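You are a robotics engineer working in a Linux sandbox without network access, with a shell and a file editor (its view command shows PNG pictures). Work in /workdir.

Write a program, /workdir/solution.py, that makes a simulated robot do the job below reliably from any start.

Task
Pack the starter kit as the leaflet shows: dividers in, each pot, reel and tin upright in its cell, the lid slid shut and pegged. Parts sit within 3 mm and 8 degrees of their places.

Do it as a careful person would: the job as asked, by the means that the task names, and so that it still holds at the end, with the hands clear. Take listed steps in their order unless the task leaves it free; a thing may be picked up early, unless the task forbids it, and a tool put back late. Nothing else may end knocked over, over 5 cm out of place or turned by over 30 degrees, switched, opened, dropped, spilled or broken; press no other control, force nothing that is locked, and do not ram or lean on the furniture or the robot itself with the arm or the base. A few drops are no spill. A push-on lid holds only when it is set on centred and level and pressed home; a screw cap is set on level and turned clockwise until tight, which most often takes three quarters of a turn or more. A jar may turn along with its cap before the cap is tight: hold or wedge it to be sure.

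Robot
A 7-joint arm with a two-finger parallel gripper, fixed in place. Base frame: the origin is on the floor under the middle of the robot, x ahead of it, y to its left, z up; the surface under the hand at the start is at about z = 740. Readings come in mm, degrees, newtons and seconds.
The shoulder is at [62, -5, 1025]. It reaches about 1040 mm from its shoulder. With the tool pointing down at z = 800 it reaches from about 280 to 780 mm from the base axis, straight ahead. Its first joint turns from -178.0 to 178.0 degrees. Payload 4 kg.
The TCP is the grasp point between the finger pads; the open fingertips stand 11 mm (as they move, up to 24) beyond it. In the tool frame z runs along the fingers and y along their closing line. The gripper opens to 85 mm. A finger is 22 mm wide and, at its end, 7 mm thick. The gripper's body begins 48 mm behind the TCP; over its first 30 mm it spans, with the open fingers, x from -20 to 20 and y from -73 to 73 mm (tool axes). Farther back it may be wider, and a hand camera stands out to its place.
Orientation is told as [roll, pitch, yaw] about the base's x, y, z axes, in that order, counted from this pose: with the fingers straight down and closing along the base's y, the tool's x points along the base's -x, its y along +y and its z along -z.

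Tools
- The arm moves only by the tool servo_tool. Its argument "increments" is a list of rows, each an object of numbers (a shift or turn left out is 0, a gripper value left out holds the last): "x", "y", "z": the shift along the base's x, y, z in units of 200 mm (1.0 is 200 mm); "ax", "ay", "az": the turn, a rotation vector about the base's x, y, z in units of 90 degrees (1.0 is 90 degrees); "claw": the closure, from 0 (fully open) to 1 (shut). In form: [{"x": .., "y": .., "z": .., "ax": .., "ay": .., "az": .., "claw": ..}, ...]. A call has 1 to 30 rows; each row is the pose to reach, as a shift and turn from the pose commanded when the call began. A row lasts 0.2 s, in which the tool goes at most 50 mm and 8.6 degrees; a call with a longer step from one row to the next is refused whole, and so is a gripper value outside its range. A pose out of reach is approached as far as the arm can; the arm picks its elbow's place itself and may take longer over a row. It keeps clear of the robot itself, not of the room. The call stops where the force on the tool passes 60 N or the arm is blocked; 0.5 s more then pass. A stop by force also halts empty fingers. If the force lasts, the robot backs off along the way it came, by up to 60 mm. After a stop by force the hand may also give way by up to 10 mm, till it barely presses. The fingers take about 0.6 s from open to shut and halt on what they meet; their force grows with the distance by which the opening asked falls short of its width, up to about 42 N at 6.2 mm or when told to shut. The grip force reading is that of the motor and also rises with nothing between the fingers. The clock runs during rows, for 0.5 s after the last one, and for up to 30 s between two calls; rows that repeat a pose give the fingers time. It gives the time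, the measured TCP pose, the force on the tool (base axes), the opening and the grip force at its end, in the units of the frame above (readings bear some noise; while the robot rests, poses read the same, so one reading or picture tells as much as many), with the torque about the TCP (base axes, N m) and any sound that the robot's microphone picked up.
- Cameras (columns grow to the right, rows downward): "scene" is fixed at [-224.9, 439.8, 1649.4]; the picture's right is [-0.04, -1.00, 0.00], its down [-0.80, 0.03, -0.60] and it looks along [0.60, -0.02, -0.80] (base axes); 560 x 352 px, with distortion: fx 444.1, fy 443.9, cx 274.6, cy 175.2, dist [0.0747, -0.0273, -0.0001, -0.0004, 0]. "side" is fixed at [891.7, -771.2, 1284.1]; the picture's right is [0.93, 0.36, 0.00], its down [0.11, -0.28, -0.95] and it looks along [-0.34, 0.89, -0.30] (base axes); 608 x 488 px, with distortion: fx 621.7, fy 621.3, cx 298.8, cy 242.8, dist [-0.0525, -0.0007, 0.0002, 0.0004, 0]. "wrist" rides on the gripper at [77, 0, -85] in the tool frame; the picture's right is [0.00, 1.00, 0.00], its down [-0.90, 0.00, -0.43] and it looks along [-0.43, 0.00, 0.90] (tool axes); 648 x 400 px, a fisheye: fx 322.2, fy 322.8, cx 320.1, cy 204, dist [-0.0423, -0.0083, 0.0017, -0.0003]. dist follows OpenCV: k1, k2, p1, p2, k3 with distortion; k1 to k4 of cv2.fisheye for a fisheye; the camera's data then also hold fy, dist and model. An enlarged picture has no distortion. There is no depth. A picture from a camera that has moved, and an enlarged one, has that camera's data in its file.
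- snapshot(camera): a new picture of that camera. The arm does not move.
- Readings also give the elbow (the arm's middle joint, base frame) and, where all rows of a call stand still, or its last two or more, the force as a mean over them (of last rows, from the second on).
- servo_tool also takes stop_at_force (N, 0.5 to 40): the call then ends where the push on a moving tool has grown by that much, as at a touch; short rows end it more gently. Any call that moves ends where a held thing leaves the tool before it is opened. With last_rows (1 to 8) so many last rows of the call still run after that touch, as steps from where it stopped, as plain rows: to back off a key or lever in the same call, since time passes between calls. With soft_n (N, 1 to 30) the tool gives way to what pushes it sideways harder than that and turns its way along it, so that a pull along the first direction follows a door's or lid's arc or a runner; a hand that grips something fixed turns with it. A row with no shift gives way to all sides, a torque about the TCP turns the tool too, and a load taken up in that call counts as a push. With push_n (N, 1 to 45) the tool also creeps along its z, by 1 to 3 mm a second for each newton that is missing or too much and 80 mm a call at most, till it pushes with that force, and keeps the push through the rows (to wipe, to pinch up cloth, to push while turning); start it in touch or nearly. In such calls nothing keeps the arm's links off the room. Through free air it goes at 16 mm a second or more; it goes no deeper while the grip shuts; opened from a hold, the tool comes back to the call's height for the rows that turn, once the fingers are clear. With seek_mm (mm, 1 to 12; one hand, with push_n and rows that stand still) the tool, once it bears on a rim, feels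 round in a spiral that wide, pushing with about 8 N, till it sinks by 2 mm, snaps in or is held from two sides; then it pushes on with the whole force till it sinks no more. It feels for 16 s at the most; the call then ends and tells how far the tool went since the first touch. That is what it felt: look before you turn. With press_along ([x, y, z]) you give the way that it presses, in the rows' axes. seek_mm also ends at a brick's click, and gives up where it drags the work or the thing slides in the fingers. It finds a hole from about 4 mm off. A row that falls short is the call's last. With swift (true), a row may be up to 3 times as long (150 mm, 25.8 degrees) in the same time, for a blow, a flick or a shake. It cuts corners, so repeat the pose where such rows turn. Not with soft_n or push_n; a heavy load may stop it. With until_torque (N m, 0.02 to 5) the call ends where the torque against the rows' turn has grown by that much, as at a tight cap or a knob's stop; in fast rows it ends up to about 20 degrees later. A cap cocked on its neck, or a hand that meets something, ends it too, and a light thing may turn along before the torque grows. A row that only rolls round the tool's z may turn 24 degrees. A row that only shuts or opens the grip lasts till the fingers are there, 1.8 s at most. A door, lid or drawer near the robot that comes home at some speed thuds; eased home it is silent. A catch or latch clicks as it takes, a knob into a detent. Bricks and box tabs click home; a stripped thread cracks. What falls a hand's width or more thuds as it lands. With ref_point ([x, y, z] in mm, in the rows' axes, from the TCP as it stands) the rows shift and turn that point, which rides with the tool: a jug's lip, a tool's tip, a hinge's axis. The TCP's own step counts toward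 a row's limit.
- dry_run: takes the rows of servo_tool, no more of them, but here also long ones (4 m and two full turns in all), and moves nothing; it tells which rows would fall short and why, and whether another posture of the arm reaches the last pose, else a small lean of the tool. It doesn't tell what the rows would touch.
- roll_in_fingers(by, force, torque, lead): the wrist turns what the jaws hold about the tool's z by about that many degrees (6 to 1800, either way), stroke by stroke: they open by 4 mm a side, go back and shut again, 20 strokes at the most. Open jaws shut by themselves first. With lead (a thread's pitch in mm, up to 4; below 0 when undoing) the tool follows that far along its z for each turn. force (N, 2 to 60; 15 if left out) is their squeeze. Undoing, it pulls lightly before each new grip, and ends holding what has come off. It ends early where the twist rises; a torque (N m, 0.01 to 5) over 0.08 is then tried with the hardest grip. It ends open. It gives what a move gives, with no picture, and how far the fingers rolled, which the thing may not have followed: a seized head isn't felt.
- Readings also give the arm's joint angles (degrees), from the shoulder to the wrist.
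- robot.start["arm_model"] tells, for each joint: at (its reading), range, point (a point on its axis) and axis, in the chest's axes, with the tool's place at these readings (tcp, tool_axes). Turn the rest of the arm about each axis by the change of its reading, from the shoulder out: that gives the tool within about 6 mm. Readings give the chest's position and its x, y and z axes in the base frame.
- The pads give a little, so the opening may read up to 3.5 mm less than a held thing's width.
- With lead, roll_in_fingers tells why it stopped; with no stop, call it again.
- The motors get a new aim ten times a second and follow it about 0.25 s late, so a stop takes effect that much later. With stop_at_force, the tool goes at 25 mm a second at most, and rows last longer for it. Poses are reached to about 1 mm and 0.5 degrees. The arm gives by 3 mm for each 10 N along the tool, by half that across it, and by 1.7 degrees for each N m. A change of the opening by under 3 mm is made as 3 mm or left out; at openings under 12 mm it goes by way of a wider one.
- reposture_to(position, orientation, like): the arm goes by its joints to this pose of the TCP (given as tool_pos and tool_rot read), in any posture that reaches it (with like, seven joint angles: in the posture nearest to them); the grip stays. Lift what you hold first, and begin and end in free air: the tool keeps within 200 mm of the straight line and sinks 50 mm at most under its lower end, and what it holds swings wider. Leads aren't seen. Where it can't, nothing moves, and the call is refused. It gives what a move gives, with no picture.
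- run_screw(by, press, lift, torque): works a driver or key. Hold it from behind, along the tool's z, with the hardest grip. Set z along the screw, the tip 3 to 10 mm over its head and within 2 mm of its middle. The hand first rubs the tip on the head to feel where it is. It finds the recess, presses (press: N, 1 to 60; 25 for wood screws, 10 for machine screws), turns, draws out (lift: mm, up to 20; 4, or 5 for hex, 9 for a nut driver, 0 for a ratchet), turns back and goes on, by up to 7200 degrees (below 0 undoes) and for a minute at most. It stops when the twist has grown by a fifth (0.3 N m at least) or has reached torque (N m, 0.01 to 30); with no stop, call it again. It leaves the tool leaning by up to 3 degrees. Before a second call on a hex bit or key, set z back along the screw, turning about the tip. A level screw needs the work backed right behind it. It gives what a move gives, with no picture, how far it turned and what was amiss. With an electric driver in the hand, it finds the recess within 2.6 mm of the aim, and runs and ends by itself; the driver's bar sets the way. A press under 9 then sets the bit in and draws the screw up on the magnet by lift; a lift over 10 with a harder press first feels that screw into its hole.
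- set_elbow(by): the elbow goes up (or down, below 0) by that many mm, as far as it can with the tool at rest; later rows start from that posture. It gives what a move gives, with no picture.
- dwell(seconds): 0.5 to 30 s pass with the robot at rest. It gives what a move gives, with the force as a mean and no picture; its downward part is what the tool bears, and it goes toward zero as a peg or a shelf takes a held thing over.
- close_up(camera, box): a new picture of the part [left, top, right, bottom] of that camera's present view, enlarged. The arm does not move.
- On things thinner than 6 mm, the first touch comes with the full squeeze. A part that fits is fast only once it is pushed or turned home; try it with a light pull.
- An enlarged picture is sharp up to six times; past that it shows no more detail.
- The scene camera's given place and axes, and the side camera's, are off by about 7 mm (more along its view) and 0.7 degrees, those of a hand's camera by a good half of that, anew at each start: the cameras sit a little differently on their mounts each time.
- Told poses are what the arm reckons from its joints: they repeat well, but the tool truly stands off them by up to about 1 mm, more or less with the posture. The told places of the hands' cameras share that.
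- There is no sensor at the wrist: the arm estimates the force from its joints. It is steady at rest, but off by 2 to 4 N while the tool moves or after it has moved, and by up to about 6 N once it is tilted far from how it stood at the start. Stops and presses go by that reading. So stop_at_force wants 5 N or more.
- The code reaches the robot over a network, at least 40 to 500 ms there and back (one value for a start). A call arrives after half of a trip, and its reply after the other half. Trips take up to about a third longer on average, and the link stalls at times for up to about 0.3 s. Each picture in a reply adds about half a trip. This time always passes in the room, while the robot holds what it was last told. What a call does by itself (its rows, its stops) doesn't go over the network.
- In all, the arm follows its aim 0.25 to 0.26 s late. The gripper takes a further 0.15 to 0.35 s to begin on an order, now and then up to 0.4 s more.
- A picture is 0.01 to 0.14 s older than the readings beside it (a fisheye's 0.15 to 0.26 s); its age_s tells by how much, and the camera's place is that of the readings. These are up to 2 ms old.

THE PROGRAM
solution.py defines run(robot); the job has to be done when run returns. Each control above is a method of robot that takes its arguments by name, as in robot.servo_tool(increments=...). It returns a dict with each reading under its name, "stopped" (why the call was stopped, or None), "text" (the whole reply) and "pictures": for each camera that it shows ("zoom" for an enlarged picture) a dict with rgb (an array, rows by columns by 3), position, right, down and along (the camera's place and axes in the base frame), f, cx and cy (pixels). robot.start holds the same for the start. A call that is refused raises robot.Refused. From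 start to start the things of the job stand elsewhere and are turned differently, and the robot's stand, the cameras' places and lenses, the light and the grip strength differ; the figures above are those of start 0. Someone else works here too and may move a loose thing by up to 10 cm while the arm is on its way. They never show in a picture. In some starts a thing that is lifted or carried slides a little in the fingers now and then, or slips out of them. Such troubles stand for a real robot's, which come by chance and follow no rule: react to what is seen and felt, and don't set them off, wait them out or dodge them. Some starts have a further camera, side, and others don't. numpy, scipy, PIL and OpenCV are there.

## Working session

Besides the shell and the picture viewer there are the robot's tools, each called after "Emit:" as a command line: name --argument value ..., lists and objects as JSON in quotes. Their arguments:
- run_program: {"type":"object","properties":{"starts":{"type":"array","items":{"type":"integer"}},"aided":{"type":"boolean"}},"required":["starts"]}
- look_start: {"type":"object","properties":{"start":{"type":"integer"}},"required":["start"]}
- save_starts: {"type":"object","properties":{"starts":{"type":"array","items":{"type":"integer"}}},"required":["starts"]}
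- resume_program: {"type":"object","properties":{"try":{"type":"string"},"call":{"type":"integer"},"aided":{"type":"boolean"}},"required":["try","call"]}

Start 0 reads:
time_s: 0.0
tool_pos: [482.8, 248.6, 1033.6]
tool_rot: [0.0, 0.0, -0.1]
force: [0.0, 0.0, 0.0]
moment: [0.0, 0.0, 0.0]
width: 85.1
grip_force: 0.0
joint angles: [16.5, 27.6, -22.9, 74.9, 10.6, 79.6, 140.9]
elbow: [246.0, 49.1, 1399.1]
chest position: [-0.0, -0.2, 1024.8]
chest axes: [[1.0, 0.0, 0.0], [0.0, 1.0, 0.0], [0.0, 0.0, 1.0]]
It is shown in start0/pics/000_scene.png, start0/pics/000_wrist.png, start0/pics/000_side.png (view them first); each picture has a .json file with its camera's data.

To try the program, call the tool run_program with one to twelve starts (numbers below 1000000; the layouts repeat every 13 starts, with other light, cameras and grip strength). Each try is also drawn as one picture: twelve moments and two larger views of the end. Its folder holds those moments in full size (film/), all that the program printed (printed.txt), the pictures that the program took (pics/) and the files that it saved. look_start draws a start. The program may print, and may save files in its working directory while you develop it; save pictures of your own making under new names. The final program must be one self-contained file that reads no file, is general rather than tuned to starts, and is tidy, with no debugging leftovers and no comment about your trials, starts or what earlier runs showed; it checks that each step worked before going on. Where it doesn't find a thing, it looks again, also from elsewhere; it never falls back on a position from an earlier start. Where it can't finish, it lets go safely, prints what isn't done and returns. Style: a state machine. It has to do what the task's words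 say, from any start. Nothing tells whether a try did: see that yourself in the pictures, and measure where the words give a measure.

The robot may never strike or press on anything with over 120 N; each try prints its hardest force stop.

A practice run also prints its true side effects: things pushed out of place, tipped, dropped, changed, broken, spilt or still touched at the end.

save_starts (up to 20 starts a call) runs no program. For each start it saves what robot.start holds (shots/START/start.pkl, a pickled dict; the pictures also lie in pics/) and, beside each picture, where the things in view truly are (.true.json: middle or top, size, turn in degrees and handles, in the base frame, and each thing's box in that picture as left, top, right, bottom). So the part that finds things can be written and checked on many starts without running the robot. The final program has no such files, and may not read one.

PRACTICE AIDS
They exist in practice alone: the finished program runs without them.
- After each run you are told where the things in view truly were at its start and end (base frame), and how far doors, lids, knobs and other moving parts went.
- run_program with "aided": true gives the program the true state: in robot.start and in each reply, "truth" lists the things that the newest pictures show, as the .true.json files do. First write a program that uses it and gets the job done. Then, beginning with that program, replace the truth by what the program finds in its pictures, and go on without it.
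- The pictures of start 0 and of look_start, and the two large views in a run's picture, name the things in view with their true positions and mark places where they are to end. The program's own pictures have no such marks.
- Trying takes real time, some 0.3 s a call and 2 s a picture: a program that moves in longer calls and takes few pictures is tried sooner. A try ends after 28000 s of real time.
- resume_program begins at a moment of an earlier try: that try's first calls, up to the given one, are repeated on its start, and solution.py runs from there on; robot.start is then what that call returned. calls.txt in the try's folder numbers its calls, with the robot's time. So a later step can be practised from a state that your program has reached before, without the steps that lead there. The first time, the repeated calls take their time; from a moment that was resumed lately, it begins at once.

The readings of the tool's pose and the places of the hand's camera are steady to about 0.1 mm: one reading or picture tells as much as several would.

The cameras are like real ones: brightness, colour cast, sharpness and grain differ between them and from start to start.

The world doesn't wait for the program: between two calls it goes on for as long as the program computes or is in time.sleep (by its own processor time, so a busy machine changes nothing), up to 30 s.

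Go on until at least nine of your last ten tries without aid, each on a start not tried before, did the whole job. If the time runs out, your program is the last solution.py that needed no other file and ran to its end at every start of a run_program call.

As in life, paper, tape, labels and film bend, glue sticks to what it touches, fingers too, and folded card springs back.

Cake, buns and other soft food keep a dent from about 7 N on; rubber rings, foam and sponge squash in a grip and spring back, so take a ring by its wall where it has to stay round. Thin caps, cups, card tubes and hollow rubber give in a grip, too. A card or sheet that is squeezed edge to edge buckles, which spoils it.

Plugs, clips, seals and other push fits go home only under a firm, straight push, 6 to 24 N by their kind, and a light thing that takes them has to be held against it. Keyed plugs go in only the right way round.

```bash
cd /workdir; ls -laR . | head -50; cat start0/pics/*.json; nproc; free -g; python3 -V
```

```text
.:
total 16
drwxr-xr-x  4 agent agent 4096 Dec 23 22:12 .
drwxr-xr-x 22 root  root  4096 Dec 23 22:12 ..
drwxr-xr-x  2 agent agent 4096 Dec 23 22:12 pics
drwxr-xr-x  3 agent agent 4096 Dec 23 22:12 start0

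./pics:
total 8
drwxr-xr-x 2 agent agent 4096 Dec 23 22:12 .
drwxr-xr-x 4 agent agent 4096 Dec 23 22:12 ..

./start0:
total 12
drwxr-xr-x 3 agent agent 4096 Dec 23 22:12 .
drwxr-xr-x 4 agent agent 4096 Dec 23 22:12 ..
drwxr-xr-x 2 agent agent 4096 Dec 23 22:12 pics

./start0/pics:
total 1168
drwxr-xr-x 2 agent agent   4096 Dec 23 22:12 .
drwxr-xr-x 3 agent agent   4096 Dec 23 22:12 ..
-rw-r--r-- 1 agent agent    274 Jan  1  1970 000_scene.json
-rw-r--r-- 1 agent agent 329718 Jan  1  1970 000_scene.png
-rw-r--r-- 1 agent agent    274 Jan  1  1970 000_side.json
-rw-r--r-- 1 agent agent 408635 Jan  1  1970 000_side.png
-rw-r--r-- 1 agent agent    273 Jan  1  1970 000_wrist.json
-rw-r--r-- 1 agent agent 430549 Jan  1  1970 000_wrist.png
{"position": [-224.9, 439.8, 1649.4], "right": [-0.04, -0.9992, 0.0], "down": [-0.8023, 0.0321, -0.596], "along": [0.5955, -0.0238, -0.803], "f": 444.1, "cx": 274.6, "cy": 175.2, "fy": 443.9, "dist": [0.0747, -0.0273, -0.0001, -0.0004, 0], "model": "radial", "age_s": 0.035}{"position": [891.7, -771.2, 1284.1], "right": [0.9336, 0.3582, 0.0], "down": [0.108, -0.2815, -0.9535], "along": [-0.3415, 0.8902, -0.3015], "f": 621.7, "cx": 298.8, "cy": 242.8, "fy": 621.3, "dist": [-0.0525, -0.0007, 0.0002, 0.0004, 0], "model": "radial", "age_s": 0.049}{"position": [405.9, 249.0, 1118.3], "right": [0.0036, 1.0, -0.0009], "down": [0.9029, -0.0029, 0.4299], "along": [0.4299, -0.0024, -0.9029], "f": 322.2, "cx": 320.1, "cy": 204.0, "fy": 322.8, "dist": [-0.0423, -0.0083, 0.0017, -0.0003], "model": "fisheye", "age_s": 0.224}2
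               total        used        free      shared  buff/cache   available
Mem:               3           0           3           0           0           3
Swap:              0           0           0
Python 3.13.15
```

View /workdir/start0/pics/000_scene.png

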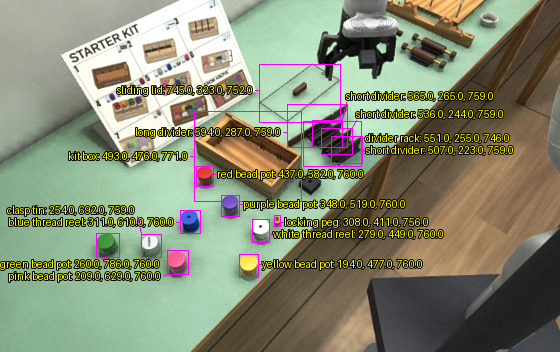

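View /workdir/start0/pics/000_wrist.png

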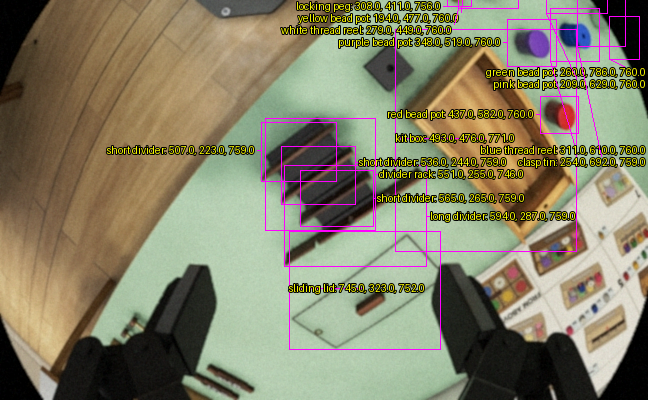

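View /workdir/start0/pics/000_side.png

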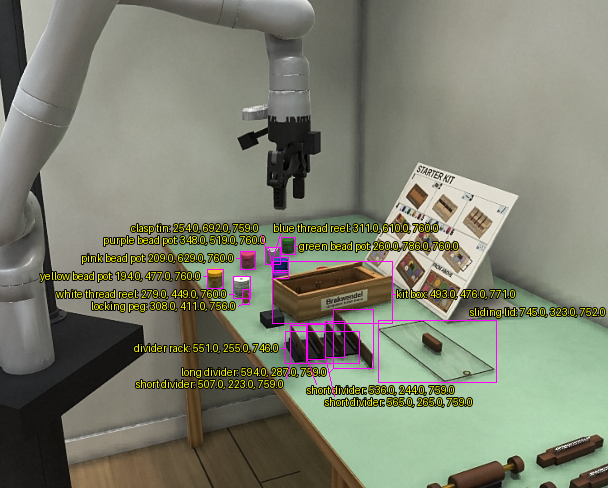

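Emit:
save_starts --starts '[0,1,2,3,4,5,6,7,8,9,10,11,12]'

```text
shots/0: start.pkl, pics/000_scene.true.json, pics/000_wrist.true.json, pics/000_side.true.json
shots/1: start.pkl, pics/000_scene.true.json, pics/000_wrist.true.json, pics/000_side.true.json
shots/2: start.pkl, pics/000_scene.true.json, pics/000_wrist.true.json, pics/000_side.true.json
shots/3: start.pkl, pics/000_scene.true.json, pics/000_wrist.true.json, pics/000_side.true.json
shots/4: start.pkl, pics/000_scene.true.json, pics/000_wrist.true.json, pics/000_side.true.json
shots/5: start.pkl, pics/000_scene.true.json, pics/000_wrist.true.json, pics/000_side.true.json
shots/6: start.pkl, pics/000_scene.true.json, pics/000_wrist.true.json, pics/000_side.true.json
shots/7: start.pkl, pics/000_scene.true.json, pics/000_wrist.true.json, pics/000_side.true.json
shots/8: start.pkl, pics/000_scene.true.json, pics/000_wrist.true.json, pics/000_side.true.json
shots/9: start.pkl, pics/000_scene.true.json, pics/000_wrist.true.json, pics/000_side.true.json
shots/10: start.pkl, pics/000_scene.true.json, pics/000_wrist.true.json, pics/000_side.true.json
shots/11: start.pkl, pics/000_scene.true.json, pics/000_wrist.true.json, pics/000_side.true.json
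shots/12: start.pkl, pics/000_scene.true.json, pics/000_wrist.true.json, pics/000_side.true.json
```

```bash
cd /workdir; ls -R shots/0; cat shots/0/pics/000_scene.true.json; echo; python3 -c "
import pickle
d=pickle.load(open('shots/0/start.pkl','rb'))
for k,v in d.items():
    if k=='pictures':
        for c,p in v.items():
            print(c,{kk:(vv if kk!='rgb' else vv.shape) for kk,vv in p.items()})
    else: print(k,v)
"; pip list 2>/dev/null
```

```text
shots/0:
pics
start.pkl

shots/0/pics:
000_scene.json
000_scene.png
000_scene.true.json
000_side.json
000_side.png
000_side.true.json
000_wrist.json
000_wrist.png
000_wrist.true.json
{"time_s": 0.0, "things": [{"name": "kit box", "centre": [493.0, 476.0, 771.0], "size": [243.0, 122.0, 63.0], "yaw": 50.0, "tilt": 0, "foot_top_z": [740.0, 803.0], "box": [194, 111, 301, 201]}, {"name": "long divider", "centre": [594.0, 287.0, 759.0], "size": [211.0, 4.0, 28.0], "yaw": -54.0, "tilt": 0, "foot_top_z": [745.0, 773.0], "box": [287, 104, 347, 147]}, {"name": "short divider", "centre": [507.0, 223.0, 759.0], "size": [103.0, 4.0, 28.0], "yaw": -54.0, "tilt": 0, "foot_top_z": [745.0, 773.0], "box": [331, 136, 362, 163]}, {"name": "short divider", "centre": [536.0, 244.0, 759.0], "size": [103.0, 4.0, 28.0], "yaw": -54.0, "tilt": 0, "foot_top_z": [745.0, 773.0], "box": [321, 128, 352, 154]}, {"name": "short divider", "centre": [565.0, 265.0, 759.0], "size": [103.0, 4.0, 28.0], "yaw": -54.0, "tilt": 0, "foot_top_z": [745.0, 773.0], "box": [312, 120, 342, 147]}, {"name": "red bead pot", "centre": [437.0, 582.0, 760.0], "size": [38.0, 38.0, 40.0], "yaw": -34.0, "tilt": 0, "foot_top_z": [740.0, 780.0], "box": [196, 166, 213, 186]}, {"name": "yellow bead pot", "centre": [194.0, 477.0, 760.0], "size": [38.0, 38.0, 40.0], "yaw": -61.0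, "tilt": 0, "foot_top_z": [740.0, 780.0], "box": [239, 254, 258, 277]}, {"name": "green bead pot", "centre": [260.0, 786.0, 760.0], "size": [38.0, 38.0, 40.0], "yaw": -126.0, "tilt": 0, "foot_top_z": [740.0, 780.0], "box": [96, 233, 119, 257]}, {"name": "purple bead pot", "centre": [348.0, 519.0, 760.0], "size": [38.0, 38.0, 40.0], "yaw": 90.0, "tilt": 0, "foot_top_z": [740.0, 780.0], "box": [221, 195, 239, 216]}, {"name": "pink bead pot", "centre": [209.0, 629.0, 760.0], "size": [38.0, 38.0, 40.0], "yaw": -156.0, "tilt": 0, "foot_top_z": [740.0, 780.0], "box": [167, 250, 188, 274]}, {"name": "white thread reel", "centre": [279.0, 449.0, 760.0], "size": [38.0, 38.0, 40.0], "yaw": 38.0, "tilt": 0, "foot_top_z": [740.0, 780.0], "box": [252, 219, 269, 242]}, {"name": "blue thread reel", "centre": [311.0, 610.0, 760.0], "size": [38.0, 38.0, 40.0], "yaw": -22.0, "tilt": 0, "foot_top_z": [740.0, 780.0], "box": [180, 210, 200, 233]}, {"name": "clasp tin", "centre": [254.0, 692.0, 759.0], "size": [38.0, 38.0, 38.0], "yaw": -173.0, "tilt": 0, "foot_top_z": [740.0, 778.0], "box": [141, 234, 161, 257]}, {"name": "sliding lid", "centre": [745.0, 323.0, 752.0], "size": [238.0, 111.0, 24.0], "yaw": -46.0, "tilt": 0, "foot_top_z": [740.0, 764.0], "box": [259, 64, 340, 122]}, {"name": "locking peg", "centre": [308.0, 411.0, 756.0], "size": [16.0, 16.0, 32.0], "yaw": -111.0, "tilt": 180, "foot_top_z": [740.0, 772.0], "box": [274, 215, 280, 226]}, {"name": "divider rack", "centre": [551.0, 255.0, 746.0], "size": [80.0, 140.0, 13.0], "yaw": -54.0, "tilt": 0, "foot_top_z": [740.0, 753.0], "box": [303, 121, 361, 166]}]}
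stopped None
text time_s: 0.0
tool_pos: [482.8, 248.6, 1033.6]
tool_rot: [0.0, 0.0, -0.1]
force: [0.0, 0.0, 0.0]
moment: [0.0, 0.0, 0.0]
width: 85.1
grip_force: 0.0
joint angles: [16.5, 27.6, -22.9, 74.9, 10.6, 79.6, 140.9]
elbow: [246.0, 49.1, 1399.1]
chest position: [-0.0, -0.2, 1024.8]
chest axes: [[1.0, 0.0, 0.0], [0.0, 1.0, 0.0], [0.0, 0.0, 1.0]]
time_s 0.0
tool_pos [482.8, 248.6, 1033.6]
tool_rot [0.0, 0.0, -0.1]
force [0.0, 0.0, 0.0]
moment [0.0, 0.0, 0.0]
width 85.1
grip_force 0.0
joint angles [16.5, 27.6, -22.9, 74.9, 10.6, 79.6, 140.9]
elbow [246.0, 49.1, 1399.1]
chest position [-0.0, -0.2, 1024.8]
chest axes [[1.0, 0.0, 0.0], [0.0, 1.0, 0.0], [0.0, 0.0, 1.0]]
scene {'position': array([-224.9,  439.8, 1649.4]), 'right': array([-0.04  , -0.9992,  0.    ]), 'down': array([-0.8023,  0.0321, -0.596 ]), 'along': array([ 0.5955, -0.0238, -0.803 ]), 'f': 444.1, 'cx': 274.6, 'cy': 175.2, 'fy': 443.9, 'dist': array([ 0.0747, -0.0273, -0.0001, -0.0004,  0.    ]), 'model': 'radial', 'age_s': 0.035, 'rgb': (352, 560, 3)}
wrist {'position': array([ 405.9,  249. , 1118.3]), 'right': array([ 3.6e-03,  1.0e+00, -9.0e-04]), 'down': array([ 0.9029, -0.0029,  0.4299]), 'along': array([ 0.4299, -0.0024, -0.9029]), 'f': 322.2, 'cx': 320.1, 'cy': 204.0, 'fy': 322.8, 'dist': array([-0.0423, -0.0083,  0.0017, -0.0003]), 'model': 'fisheye', 'age_s': 0.224, 'rgb': (400, 648, 3)}
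side {'position': array([ 891.7, -771.2, 1284.1]), 'right': array([0.9336, 0.3582, 0.    ]), 'down': array([ 0.108 , -0.2815, -0.9535]), 'along': array([-0.3415,  0.8902, -0.3015]), 'f': 621.7, 'cx': 298.8, 'cy': 242.8, 'fy': 621.3, 'dist': array([-0.0525, -0.0007,  0.0002,  0.0004,  0.    ]), 'model': 'radial', 'age_s': 0.049, 'rgb': (488, 608, 3)}
arm_model {'at': [16.5, 27.59, -22.88, 74.9, 10.58, 79.58, 140.92], 'range': [[-175.0, 175.0], [-126.0, 126.0], [-175.0, 175.0], [2.0, 145.0], [-175.0, 175.0], [-117.0, 117.0], [-175.0, 175.0]], 'point': [[60.0, 0.0, -128.4], [61.5, -5.2, 0.0], [156.8, 16.4, 186.5], [246.4, 49.1, 374.1], [402.1, 183.0, 337.4], [483.0, 248.6, 318.2], [482.9, 248.6, 150.8]], 'axis': [[0.0, 0.0, 1.0], [-0.2841, 0.9588, 0.0], [-0.4441, -0.1316, -0.8863], [-0.5921, 0.7855, 0.1801], [-0.7649, -0.6182, 0.1812], [-0.6286, 0.7777, -0.0005], [0.0, 0.0006, 1.0]], 'slides': [False, False, False, False, False, False, False], 'tcp': [482.9, 248.5, 8.7], 'tool_axes': [[-1.0, 0.0023, 0.0], [0.0023, 1.0, -0.0006], [0.0, -0.0006, -1.0]]}
```

```bash
cd /workdir; python3 -c "
import pickle,json,glob,cv2,numpy as np,scipy
print(cv2.__version__,np.__version__,scipy.__version__)
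ims=[];ws=[]
for s in range(13):
    d=pickle.load(open(f'shots/{s}/start.pkl','rb'))
    print('----',s,d['tool_pos'],d['tool_rot'],d['joint angles'],d['chest position'],list(d['pictures']),d['pictures']['scene']['position'],d['pictures']['scene']['along'],d['pictures']['scene']['rgb'].shape,d['pictures']['wrist']['rgb'].shape,d['pictures']['wrist']['f'])
    T={}
    for c in ['scene','wrist','side']:
        try:
            for t in json.load(open(f'shots/{s}/pics/000_{c}.true.json'))['things']:
                T[(t['name'],tuple(t['centre']))]=t
        except Exception as e: pass
    for k,t in T.items(): print('  ',t['name'],t['centre'],t['size'],t['yaw'],t['tilt'],t['foot_top_z'],{k:v for k,v in t.items() if k not in('name','centre','size','yaw','tilt','foot_top_z','box')})
    ims.append(d['pictures']['scene']['rgb']);ws.append(d['pictures']['wrist']['rgb'])
"
```

```text
4.12.0 2.3.5 1.16.1
---- 0 [482.8, 248.6, 1033.6] [0.0, 0.0, -0.1] [16.5, 27.6, -22.9, 74.9, 10.6, 79.6, 140.9] [-0.0, -0.2, 1024.8] ['scene', 'wrist', 'side'] [-224.9  439.8 1649.4] [ 0.5955 -0.0238 -0.803 ] (352, 560, 3) (400, 648, 3) 322.2
   kit box [493.0, 476.0, 771.0] [243.0, 122.0, 63.0] 50.0 0 [740.0, 803.0] {}
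   long divider [594.0, 287.0, 759.0] [211.0, 4.0, 28.0] -54.0 0 [745.0, 773.0] {}
   short divider [507.0, 223.0, 759.0] [103.0, 4.0, 28.0] -54.0 0 [745.0, 773.0] {}
   short divider [536.0, 244.0, 759.0] [103.0, 4.0, 28.0] -54.0 0 [745.0, 773.0] {}
   short divider [565.0, 265.0, 759.0] [103.0, 4.0, 28.0] -54.0 0 [745.0, 773.0] {}
   red bead pot [437.0, 582.0, 760.0] [38.0, 38.0, 40.0] -34.0 0 [740.0, 780.0] {}
   yellow bead pot [194.0, 477.0, 760.0] [38.0, 38.0, 40.0] -61.0 0 [740.0, 780.0] {}
   green bead pot [260.0, 786.0, 760.0] [38.0, 38.0, 40.0] -126.0 0 [740.0, 780.0] {}
   purple bead pot [348.0, 519.0, 760.0] [38.0, 38.0, 40.0] 90.0 0 [740.0, 780.0] {}
   pink bead pot [209.0, 629.0, 760.0] [38.0, 38.0, 40.0] -156.0 0 [740.0, 780.0] {}
   white thread reel [279.0, 449.0, 760.0] [38.0, 38.0, 40.0] 38.0 0 [740.0, 780.0] {}
   blue thread reel [311.0, 610.0, 760.0] [38.0, 38.0, 40.0] -22.0 0 [740.0, 780.0] {}
   clasp tin [254.0, 692.0, 759.0] [38.0, 38.0, 38.0] -173.0 0 [740.0, 778.0] {}
   sliding lid [745.0, 323.0, 752.0] [238.0, 111.0, 24.0] -46.0 0 [740.0, 764.0] {}
   locking peg [308.0, 411.0, 756.0] [16.0, 16.0, 32.0] -111.0 180 [740.0, 772.0] {}
   divider rack [551.0, 255.0, 746.0] [80.0, 140.0, 13.0] -54.0 0 [740.0, 753.0] {}
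---- 1 [166.5, 391.2, 1101.1] [0.0, 0.0, 0.0] [74.4, 12.6, -0.2, 81.9, 0.0, 85.5, 105.4] [0.0, 0.1, 1024.8] ['scene', 'wrist', 'side'] [  478.2 -1141.1  2020.2] [ 0.0683  0.7769 -0.6259] (352, 560, 3) (400, 648, 3) 322.2
   kit box [596.0, 362.0, 771.0] [243.0, 122.0, 63.0] -14.0 0 [740.0, 803.0] {}
   long divider [744.0, 141.0, 759.0] [211.0, 4.0, 28.0] -51.0 0 [745.0, 773.0] {}
   short divider [660.0, 73.0, 759.0] [103.0, 4.0, 28.0] -51.0 0 [745.0, 773.0] {}
   short divider [688.0, 96.0, 759.0] [103.0, 4.0, 28.0] -51.0 0 [745.0, 773.0] {}
   short divider [716.0, 118.0, 759.0] [103.0, 4.0, 28.0] -51.0 0 [745.0, 773.0] {}
   red bead pot [263.0, 672.0, 760.0] [38.0, 38.0, 40.0] 154.0 0 [740.0, 780.0] {}
   yellow bead pot [368.0, 322.0, 760.0] [38.0, 38.0, 40.0] -42.0 0 [740.0, 780.0] {}
   green bead pot [469.0, 486.0, 760.0] [38.0, 38.0, 40.0] 157.0 0 [740.0, 780.0] {}
   purple bead pot [396.0, 589.0, 760.0] [38.0, 38.0, 40.0] -107.0 0 [740.0, 780.0] {}
   pink bead pot [273.0, 470.0, 760.0] [38.0, 38.0, 40.0] -94.0 0 [740.0, 780.0] {}
   white thread reel [361.0, 764.0, 760.0] [38.0, 38.0, 40.0] 138.0 0 [740.0, 780.0] {}
   blue thread reel [325.0, 514.0, 760.0] [38.0, 38.0, 40.0] 68.0 0 [740.0, 780.0] {}
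   clasp tin [409.0, 456.0, 759.0] [38.0, 38.0, 38.0] -117.0 0 [740.0, 778.0] {}
   sliding lid [917.0, 192.0, 752.0] [238.0, 111.0, 24.0] 165.0 0 [740.0, 764.0] {}
   locking peg [776.0, 10.0, 756.0] [16.0, 16.0, 32.0] 116.0 180 [740.0, 772.0] {}
---- 2 [254.7, 361.7, 1034.6] [-0.1, 0.0, 0.0] [60.9, 15.1, -0.8, 91.0, 0.3, 74.0, 118.3] [-0.1, -0.0, 1024.7] ['scene', 'wrist', 'side'] [ 670.8 -317.8 1523.3] [-0.1757  0.7146 -0.6771] (352, 560, 3) (400, 648, 3) 322.2
   kit box [504.0, 472.0, 771.0] [243.0, 122.0, 63.0] -52.0 0 [740.0, 803.0] {}
   long divider [711.0, 220.0, 759.0] [211.0, 4.0, 28.0] -48.0 0 [745.0, 773.0] {}
   short divider [630.0, 148.0, 759.0] [103.0, 4.0, 28.0] -48.0 0 [745.0, 773.0] {}
   short divider [657.0, 172.0, 759.0] [103.0, 4.0, 28.0] -48.0 0 [745.0, 773.0] {}
   short divider [684.0, 196.0, 759.0] [103.0, 4.0, 28.0] -48.0 0 [745.0, 773.0] {}
   red bead pot [446.0, 715.0, 760.0] [38.0, 38.0, 40.0] 54.0 0 [740.0, 780.0] {}
   yellow bead pot [299.0, 469.0, 760.0] [38.0, 38.0, 40.0] -113.0 0 [740.0, 780.0] {}
   green bead pot [512.0, 682.0, 760.0] [38.0, 38.0, 40.0] 170.0 0 [740.0, 780.0] {}
   purple bead pot [369.0, 406.0, 760.0] [38.0, 38.0, 40.0] 104.0 0 [740.0, 780.0] {}
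   pink bead pot [206.0, 655.0, 760.0] [38.0, 38.0, 40.0] -150.0 0 [740.0, 780.0] {}
   white thread reel [253.0, 577.0, 760.0] [38.0, 38.0, 40.0] 140.0 0 [740.0, 780.0] {}
   blue thread reel [311.0, 758.0, 760.0] [38.0, 38.0, 40.0] -70.0 0 [740.0, 780.0] {}
   clasp tin [314.0, 607.0, 759.0] [38.0, 38.0, 38.0] 30.0 0 [740.0, 778.0] {}
   sliding lid [799.0, 337.0, 752.0] [238.0, 111.0, 24.0] 137.0 0 [740.0, 764.0] {}
   locking peg [568.0, 328.0, 756.0] [16.0, 16.0, 32.0] -136.0 180 [740.0, 772.0] {}
   peg block [481.0, 325.0, 751.0] [40.0, 40.0, 22.0] -45.0 0 [740.0, 762.0] {}
---- 3 [431.3, 159.1, 1098.3] [0.0, 0.0, 0.1] [-19.5, 23.2, -64.5, 81.1, 20.8, 88.6, 136.5] [-0.0, -0.0, 1024.8] ['scene', 'wrist', 'side'] [ 642.5 -480.1 1570.8] [-0.1514  0.6967 -0.7012] (352, 560, 3) (400, 648, 3) 322.2
   kit box [437.0, 300.0, 771.0] [243.0, 122.0, 63.0] 135.0 0 [740.0, 803.0] {}
   long divider [586.0, 110.0, 759.0] [211.0, 4.0, 28.0] -73.0 0 [745.0, 773.0] {}
   short divider [482.0, 79.0, 759.0] [103.0, 4.0, 28.0] -73.0 0 [745.0, 773.0] {}
   short divider [517.0, 89.0, 759.0] [103.0, 4.0, 28.0] -73.0 0 [745.0, 773.0] {}
   short divider [551.0, 100.0, 759.0] [103.0, 4.0, 28.0] -73.0 0 [745.0, 773.0] {}
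   red bead pot [142.0, 395.0, 760.0] [38.0, 38.0, 40.0] -45.0 0 [740.0, 780.0] {}
   yellow bead pot [598.0, 385.0, 760.0] [38.0, 38.0, 40.0] 55.0 0 [740.0, 780.0] {}
   green bead pot [97.0, 622.0, 760.0] [38.0, 38.0, 40.0] 61.0 0 [740.0, 780.0] {}
   purple bead pot [264.0, 490.0, 760.0] [38.0, 38.0, 40.0] -39.0 0 [740.0, 780.0] {}
   pink bead pot [223.0, 401.0, 760.0] [38.0, 38.0, 40.0] 128.0 0 [740.0, 780.0] {}
   white thread reel [290.0, 554.0, 760.0] [38.0, 38.0, 40.0] -20.0 0 [740.0, 780.0] {}
   blue thread reel [455.0, 520.0, 760.0] [38.0, 38.0, 40.0] 49.0 0 [740.0, 780.0] {}
   clasp tin [257.0, 325.0, 759.0] [38.0, 38.0, 38.0] 48.0 0 [740.0, 778.0] {}
   sliding lid [784.0, 154.0, 752.0] [238.0, 111.0, 24.0] 125.0 0 [740.0, 764.0] {}
   locking peg [646.0, 325.0, 756.0] [16.0, 16.0, 32.0] -54.0 180 [740.0, 772.0] {}
   peg block [410.0, 184.0, 751.0] [40.0, 40.0, 22.0] -45.0 0 [740.0, 762.0] {}
---- 4 [478.3, 228.6, 1007.0] [0.0, 0.0, -0.2] [8.6, 28.2, -31.8, 81.2, 14.9, 74.8, 138.5] [-0.1, 0.2, 1024.9] ['scene', 'wrist', 'side'] [-137.4  608.9 1693.5] [ 0.5137 -0.1591 -0.8431] (352, 560, 3) (400, 648, 3) 322.2
   kit box [503.0, 519.0, 771.0] [243.0, 122.0, 63.0] -51.0 0 [740.0, 803.0] {}
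   long divider [617.0, 284.0, 759.0] [211.0, 4.0, 28.0] -54.0 0 [745.0, 773.0] {}
   short divider [530.0, 220.0, 759.0] [103.0, 4.0, 28.0] -54.0 0 [745.0, 773.0] {}
   short divider [559.0, 242.0, 759.0] [103.0, 4.0, 28.0] -54.0 0 [745.0, 773.0] {}
   short divider [588.0, 263.0, 759.0] [103.0, 4.0, 28.0] -54.0 0 [745.0, 773.0] {}
   red bead pot [277.0, 612.0, 760.0] [38.0, 38.0, 40.0] 44.0 0 [740.0, 780.0] {}
   yellow bead pot [449.0, 400.0, 760.0] [38.0, 38.0, 40.0] 140.0 0 [740.0, 780.0] {}
   green bead pot [163.0, 616.0, 760.0] [38.0, 38.0, 40.0] -176.0 0 [740.0, 780.0] {}
   purple bead pot [247.0, 850.0, 760.0] [38.0, 38.0, 40.0] -100.0 0 [740.0, 780.0] {}
   pink bead pot [312.0, 659.0, 760.0] [38.0, 38.0, 40.0] 148.0 0 [740.0, 780.0] {}
   white thread reel [246.0, 745.0, 760.0] [38.0, 38.0, 40.0] -119.0 0 [740.0, 780.0] {}
   blue thread reel [400.0, 714.0, 760.0] [38.0, 38.0, 40.0] 97.0 0 [740.0, 780.0] {}
   clasp tin [318.0, 395.0, 759.0] [38.0, 38.0, 38.0] 166.0 0 [740.0, 778.0] {}
   sliding lid [720.0, 351.0, 752.0] [238.0, 111.0, 24.0] 138.0 0 [740.0, 764.0] {}
   locking peg [269.0, 514.0, 756.0] [16.0, 16.0, 32.0] -16.0 180 [740.0, 772.0] {}
   divider rack [574.0, 252.0, 746.0] [80.0, 140.0, 13.0] -54.0 0 [740.0, 753.0] {}
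---- 5 [453.8, 75.4, 1043.8] [-0.1, -0.1, 0.0] [-33.0, 25.0, -64.5, 90.2, 22.9, 79.3, 146.3] [0.0, 0.0, 1024.7] ['scene', 'wrist', 'side'] [-142.   492.1 1713.5] [ 0.4676 -0.1741 -0.8666] (352, 560, 3) (400, 648, 3) 322.2
   kit box [463.0, 376.0, 771.0] [243.0, 122.0, 63.0] -44.0 0 [740.0, 803.0] {}
   long divider [655.0, 149.0, 759.0] [211.0, 4.0, 28.0] -27.0 0 [745.0, 773.0] {}
   short divider [606.0, 52.0, 759.0] [103.0, 4.0, 28.0] -27.0 0 [745.0, 773.0] {}
   short divider [623.0, 84.0, 759.0] [103.0, 4.0, 28.0] -27.0 0 [745.0, 773.0] {}
   short divider [639.0, 116.0, 759.0] [103.0, 4.0, 28.0] -27.0 0 [745.0, 773.0] {}
   red bead pot [354.0, 317.0, 760.0] [38.0, 38.0, 40.0] 62.0 0 [740.0, 780.0] {}
   yellow bead pot [93.0, 534.0, 760.0] [38.0, 38.0, 40.0] -5.0 0 [740.0, 780.0] {}
   green bead pot [162.0, 573.0, 760.0] [38.0, 38.0, 40.0] 152.0 0 [740.0, 780.0] {}
   purple bead pot [527.0, 487.0, 760.0] [38.0, 38.0, 40.0] -47.0 0 [740.0, 780.0] {}
   pink bead pot [227.0, 445.0, 760.0] [38.0, 38.0, 40.0] 23.0 0 [740.0, 780.0] {}
   white thread reel [248.0, 537.0, 760.0] [38.0, 38.0, 40.0] 37.0 0 [740.0, 780.0] {}
   blue thread reel [397.0, 638.0, 760.0] [38.0, 38.0, 40.0] -27.0 0 [740.0, 780.0] {}
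   clasp tin [490.0, 556.0, 759.0] [38.0, 38.0, 38.0] -12.0 0 [740.0, 778.0] {}
   sliding lid [799.0, 229.0, 752.0] [238.0, 111.0, 24.0] -44.0 0 [740.0, 764.0] {}
   locking peg [583.0, 482.0, 756.0] [16.0, 16.0, 32.0] -159.0 180 [740.0, 772.0] {}
   peg block [445.0, 219.0, 751.0] [40.0, 40.0, 22.0] -45.0 0 [740.0, 762.0] {}
---- 6 [420.5, 221.0, 1085.8] [0.1, -0.2, 0.0] [9.8, 17.6, -30.4, 80.7, 8.9, 83.9, 140.1] [-0.0, -0.1, 1024.8] ['scene', 'wrist', 'side'] [-409.   283.5 1408. ] [ 0.832   0.0419 -0.5532] (352, 560, 3) (400, 648, 3) 322.2
   kit box [462.0, 365.0, 771.0] [243.0, 122.0, 63.0] 129.0 0 [740.0, 803.0] {}
   long divider [653.0, 177.0, 759.0] [211.0, 4.0, 28.0] -42.0 0 [745.0, 773.0] {}
   short divider [580.0, 97.0, 759.0] [103.0, 4.0, 28.0] -42.0 0 [745.0, 773.0] {}
   short divider [604.0, 123.0, 759.0] [103.0, 4.0, 28.0] -42.0 0 [745.0, 773.0] {}
   short divider [628.0, 150.0, 759.0] [103.0, 4.0, 28.0] -42.0 0 [745.0, 773.0] {}
   red bead pot [283.0, 652.0, 760.0] [38.0, 38.0, 40.0] -124.0 0 [740.0, 780.0] {}
   yellow bead pot [345.0, 606.0, 760.0] [38.0, 38.0, 40.0] 116.0 0 [740.0, 780.0] {}
   green bead pot [240.0, 421.0, 760.0] [38.0, 38.0, 40.0] 21.0 0 [740.0, 780.0] {}
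   purple bead pot [247.0, 548.0, 760.0] [38.0, 38.0, 40.0] 87.0 0 [740.0, 780.0] {}
   pink bead pot [596.0, 389.0, 760.0] [38.0, 38.0, 40.0] 63.0 0 [740.0, 780.0] {}
   white thread reel [166.0, 659.0, 760.0] [38.0, 38.0, 40.0] 31.0 0 [740.0, 780.0] {}
   blue thread reel [307.0, 326.0, 760.0] [38.0, 38.0, 40.0] 159.0 0 [740.0, 780.0] {}
   clasp tin [195.0, 489.0, 759.0] [38.0, 38.0, 38.0] 86.0 0 [740.0, 778.0] {}
   sliding lid [770.0, 227.0, 752.0] [238.0, 111.0, 24.0] -50.0 0 [740.0, 764.0] {}
   locking peg [397.0, 528.0, 756.0] [16.0, 16.0, 32.0] 80.0 180 [740.0, 772.0] {}
   peg block [410.0, 255.0, 751.0] [40.0, 40.0, 22.0] -45.0 0 [740.0, 762.0] {}
---- 7 [94.9, 426.2, 994.4] [0.0, 0.0, 0.1] [83.6, 19.0, -2.2, 93.2, 0.8, 67.8, 94.2] [0.2, -0.1, 1024.7] ['scene', 'wrist', 'side'] [ 515.6 -432.6 1664.9] [-0.0281  0.6832 -0.7297] (352, 560, 3) (400, 648, 3) 322.2
   kit box [416.0, 370.0, 771.0] [243.0, 122.0, 63.0] -45.0 0 [740.0, 803.0] {}
   long divider [632.0, 110.0, 759.0] [211.0, 4.0, 28.0] -47.0 0 [745.0, 773.0] {}
   short divider [553.0, 37.0, 759.0] [103.0, 4.0, 28.0] -47.0 0 [745.0, 773.0] {}
   short divider [579.0, 61.0, 759.0] [103.0, 4.0, 28.0] -47.0 0 [745.0, 773.0] {}
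   short divider [605.0, 86.0, 759.0] [103.0, 4.0, 28.0] -47.0 0 [745.0, 773.0] {}
   red bead pot [284.0, 310.0, 760.0] [38.0, 38.0, 40.0] 7.0 0 [740.0, 780.0] {}
   yellow bead pot [117.0, 648.0, 760.0] [38.0, 38.0, 40.0] 10.0 0 [740.0, 780.0] {}
   green bead pot [160.0, 592.0, 760.0] [38.0, 38.0, 40.0] -143.0 0 [740.0, 780.0] {}
   purple bead pot [266.0, 747.0, 760.0] [38.0, 38.0, 40.0] -42.0 0 [740.0, 780.0] {}
   pink bead pot [327.0, 527.0, 760.0] [38.0, 38.0, 40.0] -132.0 0 [740.0, 780.0] {}
   white thread reel [256.0, 493.0, 760.0] [38.0, 38.0, 40.0] -98.0 0 [740.0, 780.0] {}
   blue thread reel [437.0, 518.0, 760.0] [38.0, 38.0, 40.0] -11.0 0 [740.0, 780.0] {}
   clasp tin [207.0, 383.0, 759.0] [38.0, 38.0, 38.0] -115.0 0 [740.0, 778.0] {}
   sliding lid [854.0, 237.0, 752.0] [238.0, 111.0, 24.0] 98.0 0 [740.0, 764.0] {}
   locking peg [502.0, 175.0, 756.0] [16.0, 16.0, 32.0] 75.0 180 [740.0, 772.0] {}
   peg block [375.0, 219.0, 751.0] [40.0, 40.0, 22.0] -45.0 0 [740.0, 762.0] {}
---- 8 [155.1, 432.9, 1013.2] [0.1, 0.0, 0.0] [73.8, 20.2, -5.1, 87.9, 1.8, 71.9, 100.9] [0.1, -0.2, 1024.6] ['scene', 'wrist', 'side'] [ 666.1 -448.2 1599.4] [-0.0796  0.6881 -0.7213] (352, 560, 3) (400, 648, 3) 322.2
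   kit box [423.0, 307.0, 771.0] [243.0, 122.0, 63.0] 45.0 0 [740.0, 803.0] {}
   long divider [704.0, 77.0, 759.0] [211.0, 4.0, 28.0] -30.0 0 [745.0, 773.0] {}
   short divider [650.0, -16.0, 759.0] [103.0, 4.0, 28.0] -30.0 0 [745.0, 773.0] {}
   short divider [668.0, 15.0, 759.0] [103.0, 4.0, 28.0] -30.0 0 [745.0, 773.0] {}
   short divider [686.0, 46.0, 759.0] [103.0, 4.0, 28.0] -30.0 0 [745.0, 773.0] {}
   red bead pot [464.0, 587.0, 760.0] [38.0, 38.0, 40.0] -116.0 0 [740.0, 780.0] {}
   yellow bead pot [392.0, 566.0, 760.0] [38.0, 38.0, 40.0] -140.0 0 [740.0, 780.0] {}
   green bead pot [477.0, 683.0, 760.0] [38.0, 38.0, 40.0] -41.0 0 [740.0, 780.0] {}
   purple bead pot [567.0, 508.0, 760.0] [38.0, 38.0, 40.0] -1.0 0 [740.0, 780.0] {}
   pink bead pot [595.0, 282.0, 760.0] [38.0, 38.0, 40.0] 22.0 0 [740.0, 780.0] {}
   white thread reel [258.0, 521.0, 760.0] [38.0, 38.0, 40.0] -145.0 0 [740.0, 780.0] {}
   blue thread reel [414.0, 473.0, 760.0] [38.0, 38.0, 40.0] -39.0 0 [740.0, 780.0] {}
   clasp tin [503.0, 486.0, 759.0] [38.0, 38.0, 38.0] -46.0 0 [740.0, 778.0] {}
   sliding lid [872.0, 141.0, 752.0] [238.0, 111.0, 24.0] -48.0 0 [740.0, 764.0] {}
   locking peg [521.0, 112.0, 756.0] [16.0, 16.0, 32.0] -114.0 180 [740.0, 772.0] {}
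---- 9 [424.4, 177.8, 1059.2] [0.1, 0.1, 0.0] [0.2, 16.5, -34.3, 87.6, 9.3, 78.7, 144.7] [-0.1, -0.0, 1024.8] ['scene', 'wrist', 'side'] [ 814.6 -327.6 1468.9] [-0.309   0.6689 -0.6761] (352, 560, 3) (400, 648, 3) 322.2
   kit box [419.0, 424.0, 771.0] [243.0, 122.0, 63.0] 43.0 0 [740.0, 803.0] {}
   long divider [744.0, 128.0, 759.0] [211.0, 4.0, 28.0] -51.0 0 [745.0, 773.0] {}
   short divider [659.0, 60.0, 759.0] [103.0, 4.0, 28.0] -51.0 0 [745.0, 773.0] {}
   short divider [687.0, 83.0, 759.0] [103.0, 4.0, 28.0] -51.0 0 [745.0, 773.0] {}
   short divider [715.0, 105.0, 759.0] [103.0, 4.0, 28.0] -51.0 0 [745.0, 773.0] {}
   red bead pot [305.0, 472.0, 760.0] [38.0, 38.0, 40.0] 108.0 0 [740.0, 780.0] {}
   yellow bead pot [353.0, 640.0, 760.0] [38.0, 38.0, 40.0] 83.0 0 [740.0, 780.0] {}
   green bead pot [224.0, 500.0, 760.0] [38.0, 38.0, 40.0] -19.0 0 [740.0, 780.0] {}
   purple bead pot [329.0, 568.0, 760.0] [38.0, 38.0, 40.0] 175.0 0 [740.0, 780.0] {}
   pink bead pot [222.0, 586.0, 760.0] [38.0, 38.0, 40.0] 48.0 0 [740.0, 780.0] {}
   white thread reel [258.0, 692.0, 760.0] [38.0, 38.0, 40.0] 52.0 0 [740.0, 780.0] {}
   blue thread reel [495.0, 587.0, 760.0] [38.0, 38.0, 40.0] -157.0 0 [740.0, 780.0] {}
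   clasp tin [443.0, 658.0, 759.0] [38.0, 38.0, 38.0] -167.0 0 [740.0, 778.0] {}
   sliding lid [756.0, 282.0, 752.0] [238.0, 111.0, 24.0] -40.0 0 [740.0, 764.0] {}
   locking peg [571.0, 219.0, 756.0] [16.0, 16.0, 32.0] -65.0 180 [740.0, 772.0] {}
   peg block [481.0, 255.0, 751.0] [40.0, 40.0, 22.0] -45.0 0 [740.0, 762.0] {}
---- 10 [428.0, 169.1, 1079.7] [0.0, 0.0, 0.0] [1.2, 15.5, -31.2, 84.6, 8.0, 82.1, 147.5] [-0.0, 0.1, 1024.8] ['scene', 'wrist', 'side'] [ 584.  -619.6 1529.6] [-0.0459  0.7197 -0.6928] (352, 560, 3) (400, 648, 3) 322.2
   kit box [616.0, 183.0, 771.0] [243.0, 122.0, 63.0] 113.0 0 [740.0, 803.0] {}
   long divider [728.0, -95.0, 759.0] [211.0, 4.0, 28.0] -47.0 0 [745.0, 773.0] {}
   short divider [650.0, -169.0, 759.0] [103.0, 4.0, 28.0] -47.0 0 [745.0, 773.0] {}
   short divider [676.0, -145.0, 759.0] [103.0, 4.0, 28.0] -47.0 0 [745.0, 773.0] {}
   short divider [702.0, -120.0, 759.0] [103.0, 4.0, 28.0] -47.0 0 [745.0, 773.0] {}
   red bead pot [420.0, 87.0, 760.0] [38.0, 38.0, 40.0] -164.0 0 [740.0, 780.0] {}
   yellow bead pot [277.0, 359.0, 760.0] [38.0, 38.0, 40.0] -117.0 0 [740.0, 780.0] {}
   green bead pot [388.0, 351.0, 760.0] [38.0, 38.0, 40.0] -148.0 0 [740.0, 780.0] {}
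   purple bead pot [473.0, 353.0, 760.0] [38.0, 38.0, 40.0] 45.0 0 [740.0, 780.0] {}
   pink bead pot [360.0, 289.0, 760.0] [38.0, 38.0, 40.0] -68.0 0 [740.0, 780.0] {}
   white thread reel [295.0, 231.0, 760.0] [38.0, 38.0, 40.0] 101.0 0 [740.0, 780.0] {}
   blue thread reel [600.0, 547.0, 760.0] [38.0, 38.0, 40.0] -28.0 0 [740.0, 780.0] {}
   clasp tin [546.0, 477.0, 759.0] [38.0, 38.0, 38.0] 62.0 0 [740.0, 778.0] {}
   sliding lid [827.0, -40.0, 752.0] [238.0, 111.0, 24.0] -40.0 0 [740.0, 764.0] {}
   locking peg [605.0, -24.0, 756.0] [16.0, 16.0, 32.0] -147.0 180 [740.0, 772.0] {}
   peg block [516.0, 7.0, 751.0] [40.0, 40.0, 22.0] -45.0 0 [740.0, 762.0] {}
---- 11 [140.1, 437.9, 998.8] [0.0, 0.0, 0.0] [79.8, 20.9, 0.5, 89.5, -0.2, 69.6, 100.8] [0.1, -0.0, 1025.1] ['scene', 'wrist', 'side'] [ 545.3 -481.2 1556.1] [-0.0385  0.7532 -0.6567] (352, 560, 3) (400, 648, 3) 322.2
   kit box [495.0, 374.0, 771.0] [243.0, 122.0, 63.0] -52.0 0 [740.0, 803.0] {}
   long divider [654.0, 140.0, 759.0] [211.0, 4.0, 28.0] -40.0 0 [745.0, 773.0] {}
   short divider [584.0, 58.0, 759.0] [103.0, 4.0, 28.0] -40.0 0 [745.0, 773.0] {}
   short divider [607.0, 85.0, 759.0] [103.0, 4.0, 28.0] -40.0 0 [745.0, 773.0] {}
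   short divider [630.0, 113.0, 759.0] [103.0, 4.0, 28.0] -40.0 0 [745.0, 773.0] {}
   red bead pot [357.0, 296.0, 760.0] [38.0, 38.0, 40.0] -118.0 0 [740.0, 780.0] {}
   yellow bead pot [236.0, 438.0, 760.0] [38.0, 38.0, 40.0] -54.0 0 [740.0, 780.0] {}
   green bead pot [212.0, 505.0, 760.0] [38.0, 38.0, 40.0] -115.0 0 [740.0, 780.0] {}
   purple bead pot [300.0, 382.0, 760.0] [38.0, 38.0, 40.0] -63.0 0 [740.0, 780.0] {}
   pink bead pot [189.0, 617.0, 760.0] [38.0, 38.0, 40.0] -56.0 0 [740.0, 780.0] {}
   white thread reel [397.0, 555.0, 760.0] [38.0, 38.0, 40.0] -125.0 0 [740.0, 780.0] {}
   blue thread reel [485.0, 548.0, 760.0] [38.0, 38.0, 40.0] -136.0 0 [740.0, 780.0] {}
   clasp tin [285.0, 611.0, 759.0] [38.0, 38.0, 38.0] -77.0 0 [740.0, 778.0] {}
   sliding lid [846.0, 208.0, 752.0] [238.0, 111.0, 24.0] -112.0 0 [740.0, 764.0] {}
   locking peg [330.0, 520.0, 756.0] [16.0, 16.0, 32.0] 139.0 180 [740.0, 772.0] {}
   peg block [445.0, 219.0, 751.0] [40.0, 40.0, 22.0] -45.0 0 [740.0, 762.0] {}
---- 12 [460.2, -2.2, 1032.1] [0.0, -0.1, 0.0] [54.2, 37.1, 93.5, 95.2, -37.2, 87.9, -138.3] [0.0, 0.1, 1024.8] ['scene', 'wrist', 'side'] [ 907.1 -460.3 1606. ] [-0.23    0.6825 -0.6938] (352, 560, 3) (400, 648, 3) 322.2
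   kit box [538.0, 285.0, 771.0] [243.0, 122.0, 63.0] -40.0 0 [740.0, 803.0] {}
   long divider [729.0, 52.0, 759.0] [211.0, 4.0, 28.0] -25.0 0 [745.0, 773.0] {}
   short divider [683.0, -46.0, 759.0] [103.0, 4.0, 28.0] -25.0 0 [745.0, 773.0] {}
   short divider [698.0, -13.0, 759.0] [103.0, 4.0, 28.0] -25.0 0 [745.0, 773.0] {}
   short divider [714.0, 20.0, 759.0] [103.0, 4.0, 28.0] -25.0 0 [745.0, 773.0] {}
   red bead pot [314.0, 398.0, 760.0] [38.0, 38.0, 40.0] 126.0 0 [740.0, 780.0] {}
   yellow bead pot [470.0, 586.0, 760.0] [38.0, 38.0, 40.0] -48.0 0 [740.0, 780.0] {}
   green bead pot [315.0, 503.0, 760.0] [38.0, 38.0, 40.0] 169.0 0 [740.0, 780.0] {}
   purple bead pot [414.0, 540.0, 760.0] [38.0, 38.0, 40.0] -106.0 0 [740.0, 780.0] {}
   pink bead pot [480.0, 665.0, 760.0] [38.0, 38.0, 40.0] 71.0 0 [740.0, 780.0] {}
   white thread reel [549.0, 512.0, 760.0] [38.0, 38.0, 40.0] -75.0 0 [740.0, 780.0] {}
   blue thread reel [374.0, 451.0, 760.0] [38.0, 38.0, 40.0] -78.0 0 [740.0, 780.0] {}
   clasp tin [307.0, 301.0, 759.0] [38.0, 38.0, 38.0] 126.0 0 [740.0, 778.0] {}
   sliding lid [954.0, 156.0, 752.0] [238.0, 111.0, 24.0] 149.0 0 [740.0, 764.0] {}
   locking peg [571.0, 451.0, 756.0] [16.0, 16.0, 32.0] 141.0 180 [740.0, 772.0] {}
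   peg block [516.0, 148.0, 751.0] [40.0, 40.0, 22.0] -45.0 0 [740.0, 762.0] {}
```

```bash
cd /workdir; mkdir -p v; python3 -c "
import pickle,json,glob,cv2,numpy as np,scipy
for cam in ['scene','wrist','side']:
    ims=[]
    for s in range(13):
        d=pickle.load(open(f'shots/{s}/start.pkl','rb'))
        im=d['pictures'][cam]['rgb'][:,:,::-1].copy()
        cv2.putText(im,str(s),(5,25),0,1,(0,0,255),2)
        ims.append(im)
    while len(ims)%3: ims.append(ims[0]*0)
    for k,(a,b) in enumerate([(0,6),(6,15)]):
        sub=ims[a:b]
        cv2.imwrite(f'v/{cam}{k}.png',np.vstack([np.hstack(sub[i:i+3]) for i in range(0,len(sub),3)]))
"
```

```text
(no output)
```

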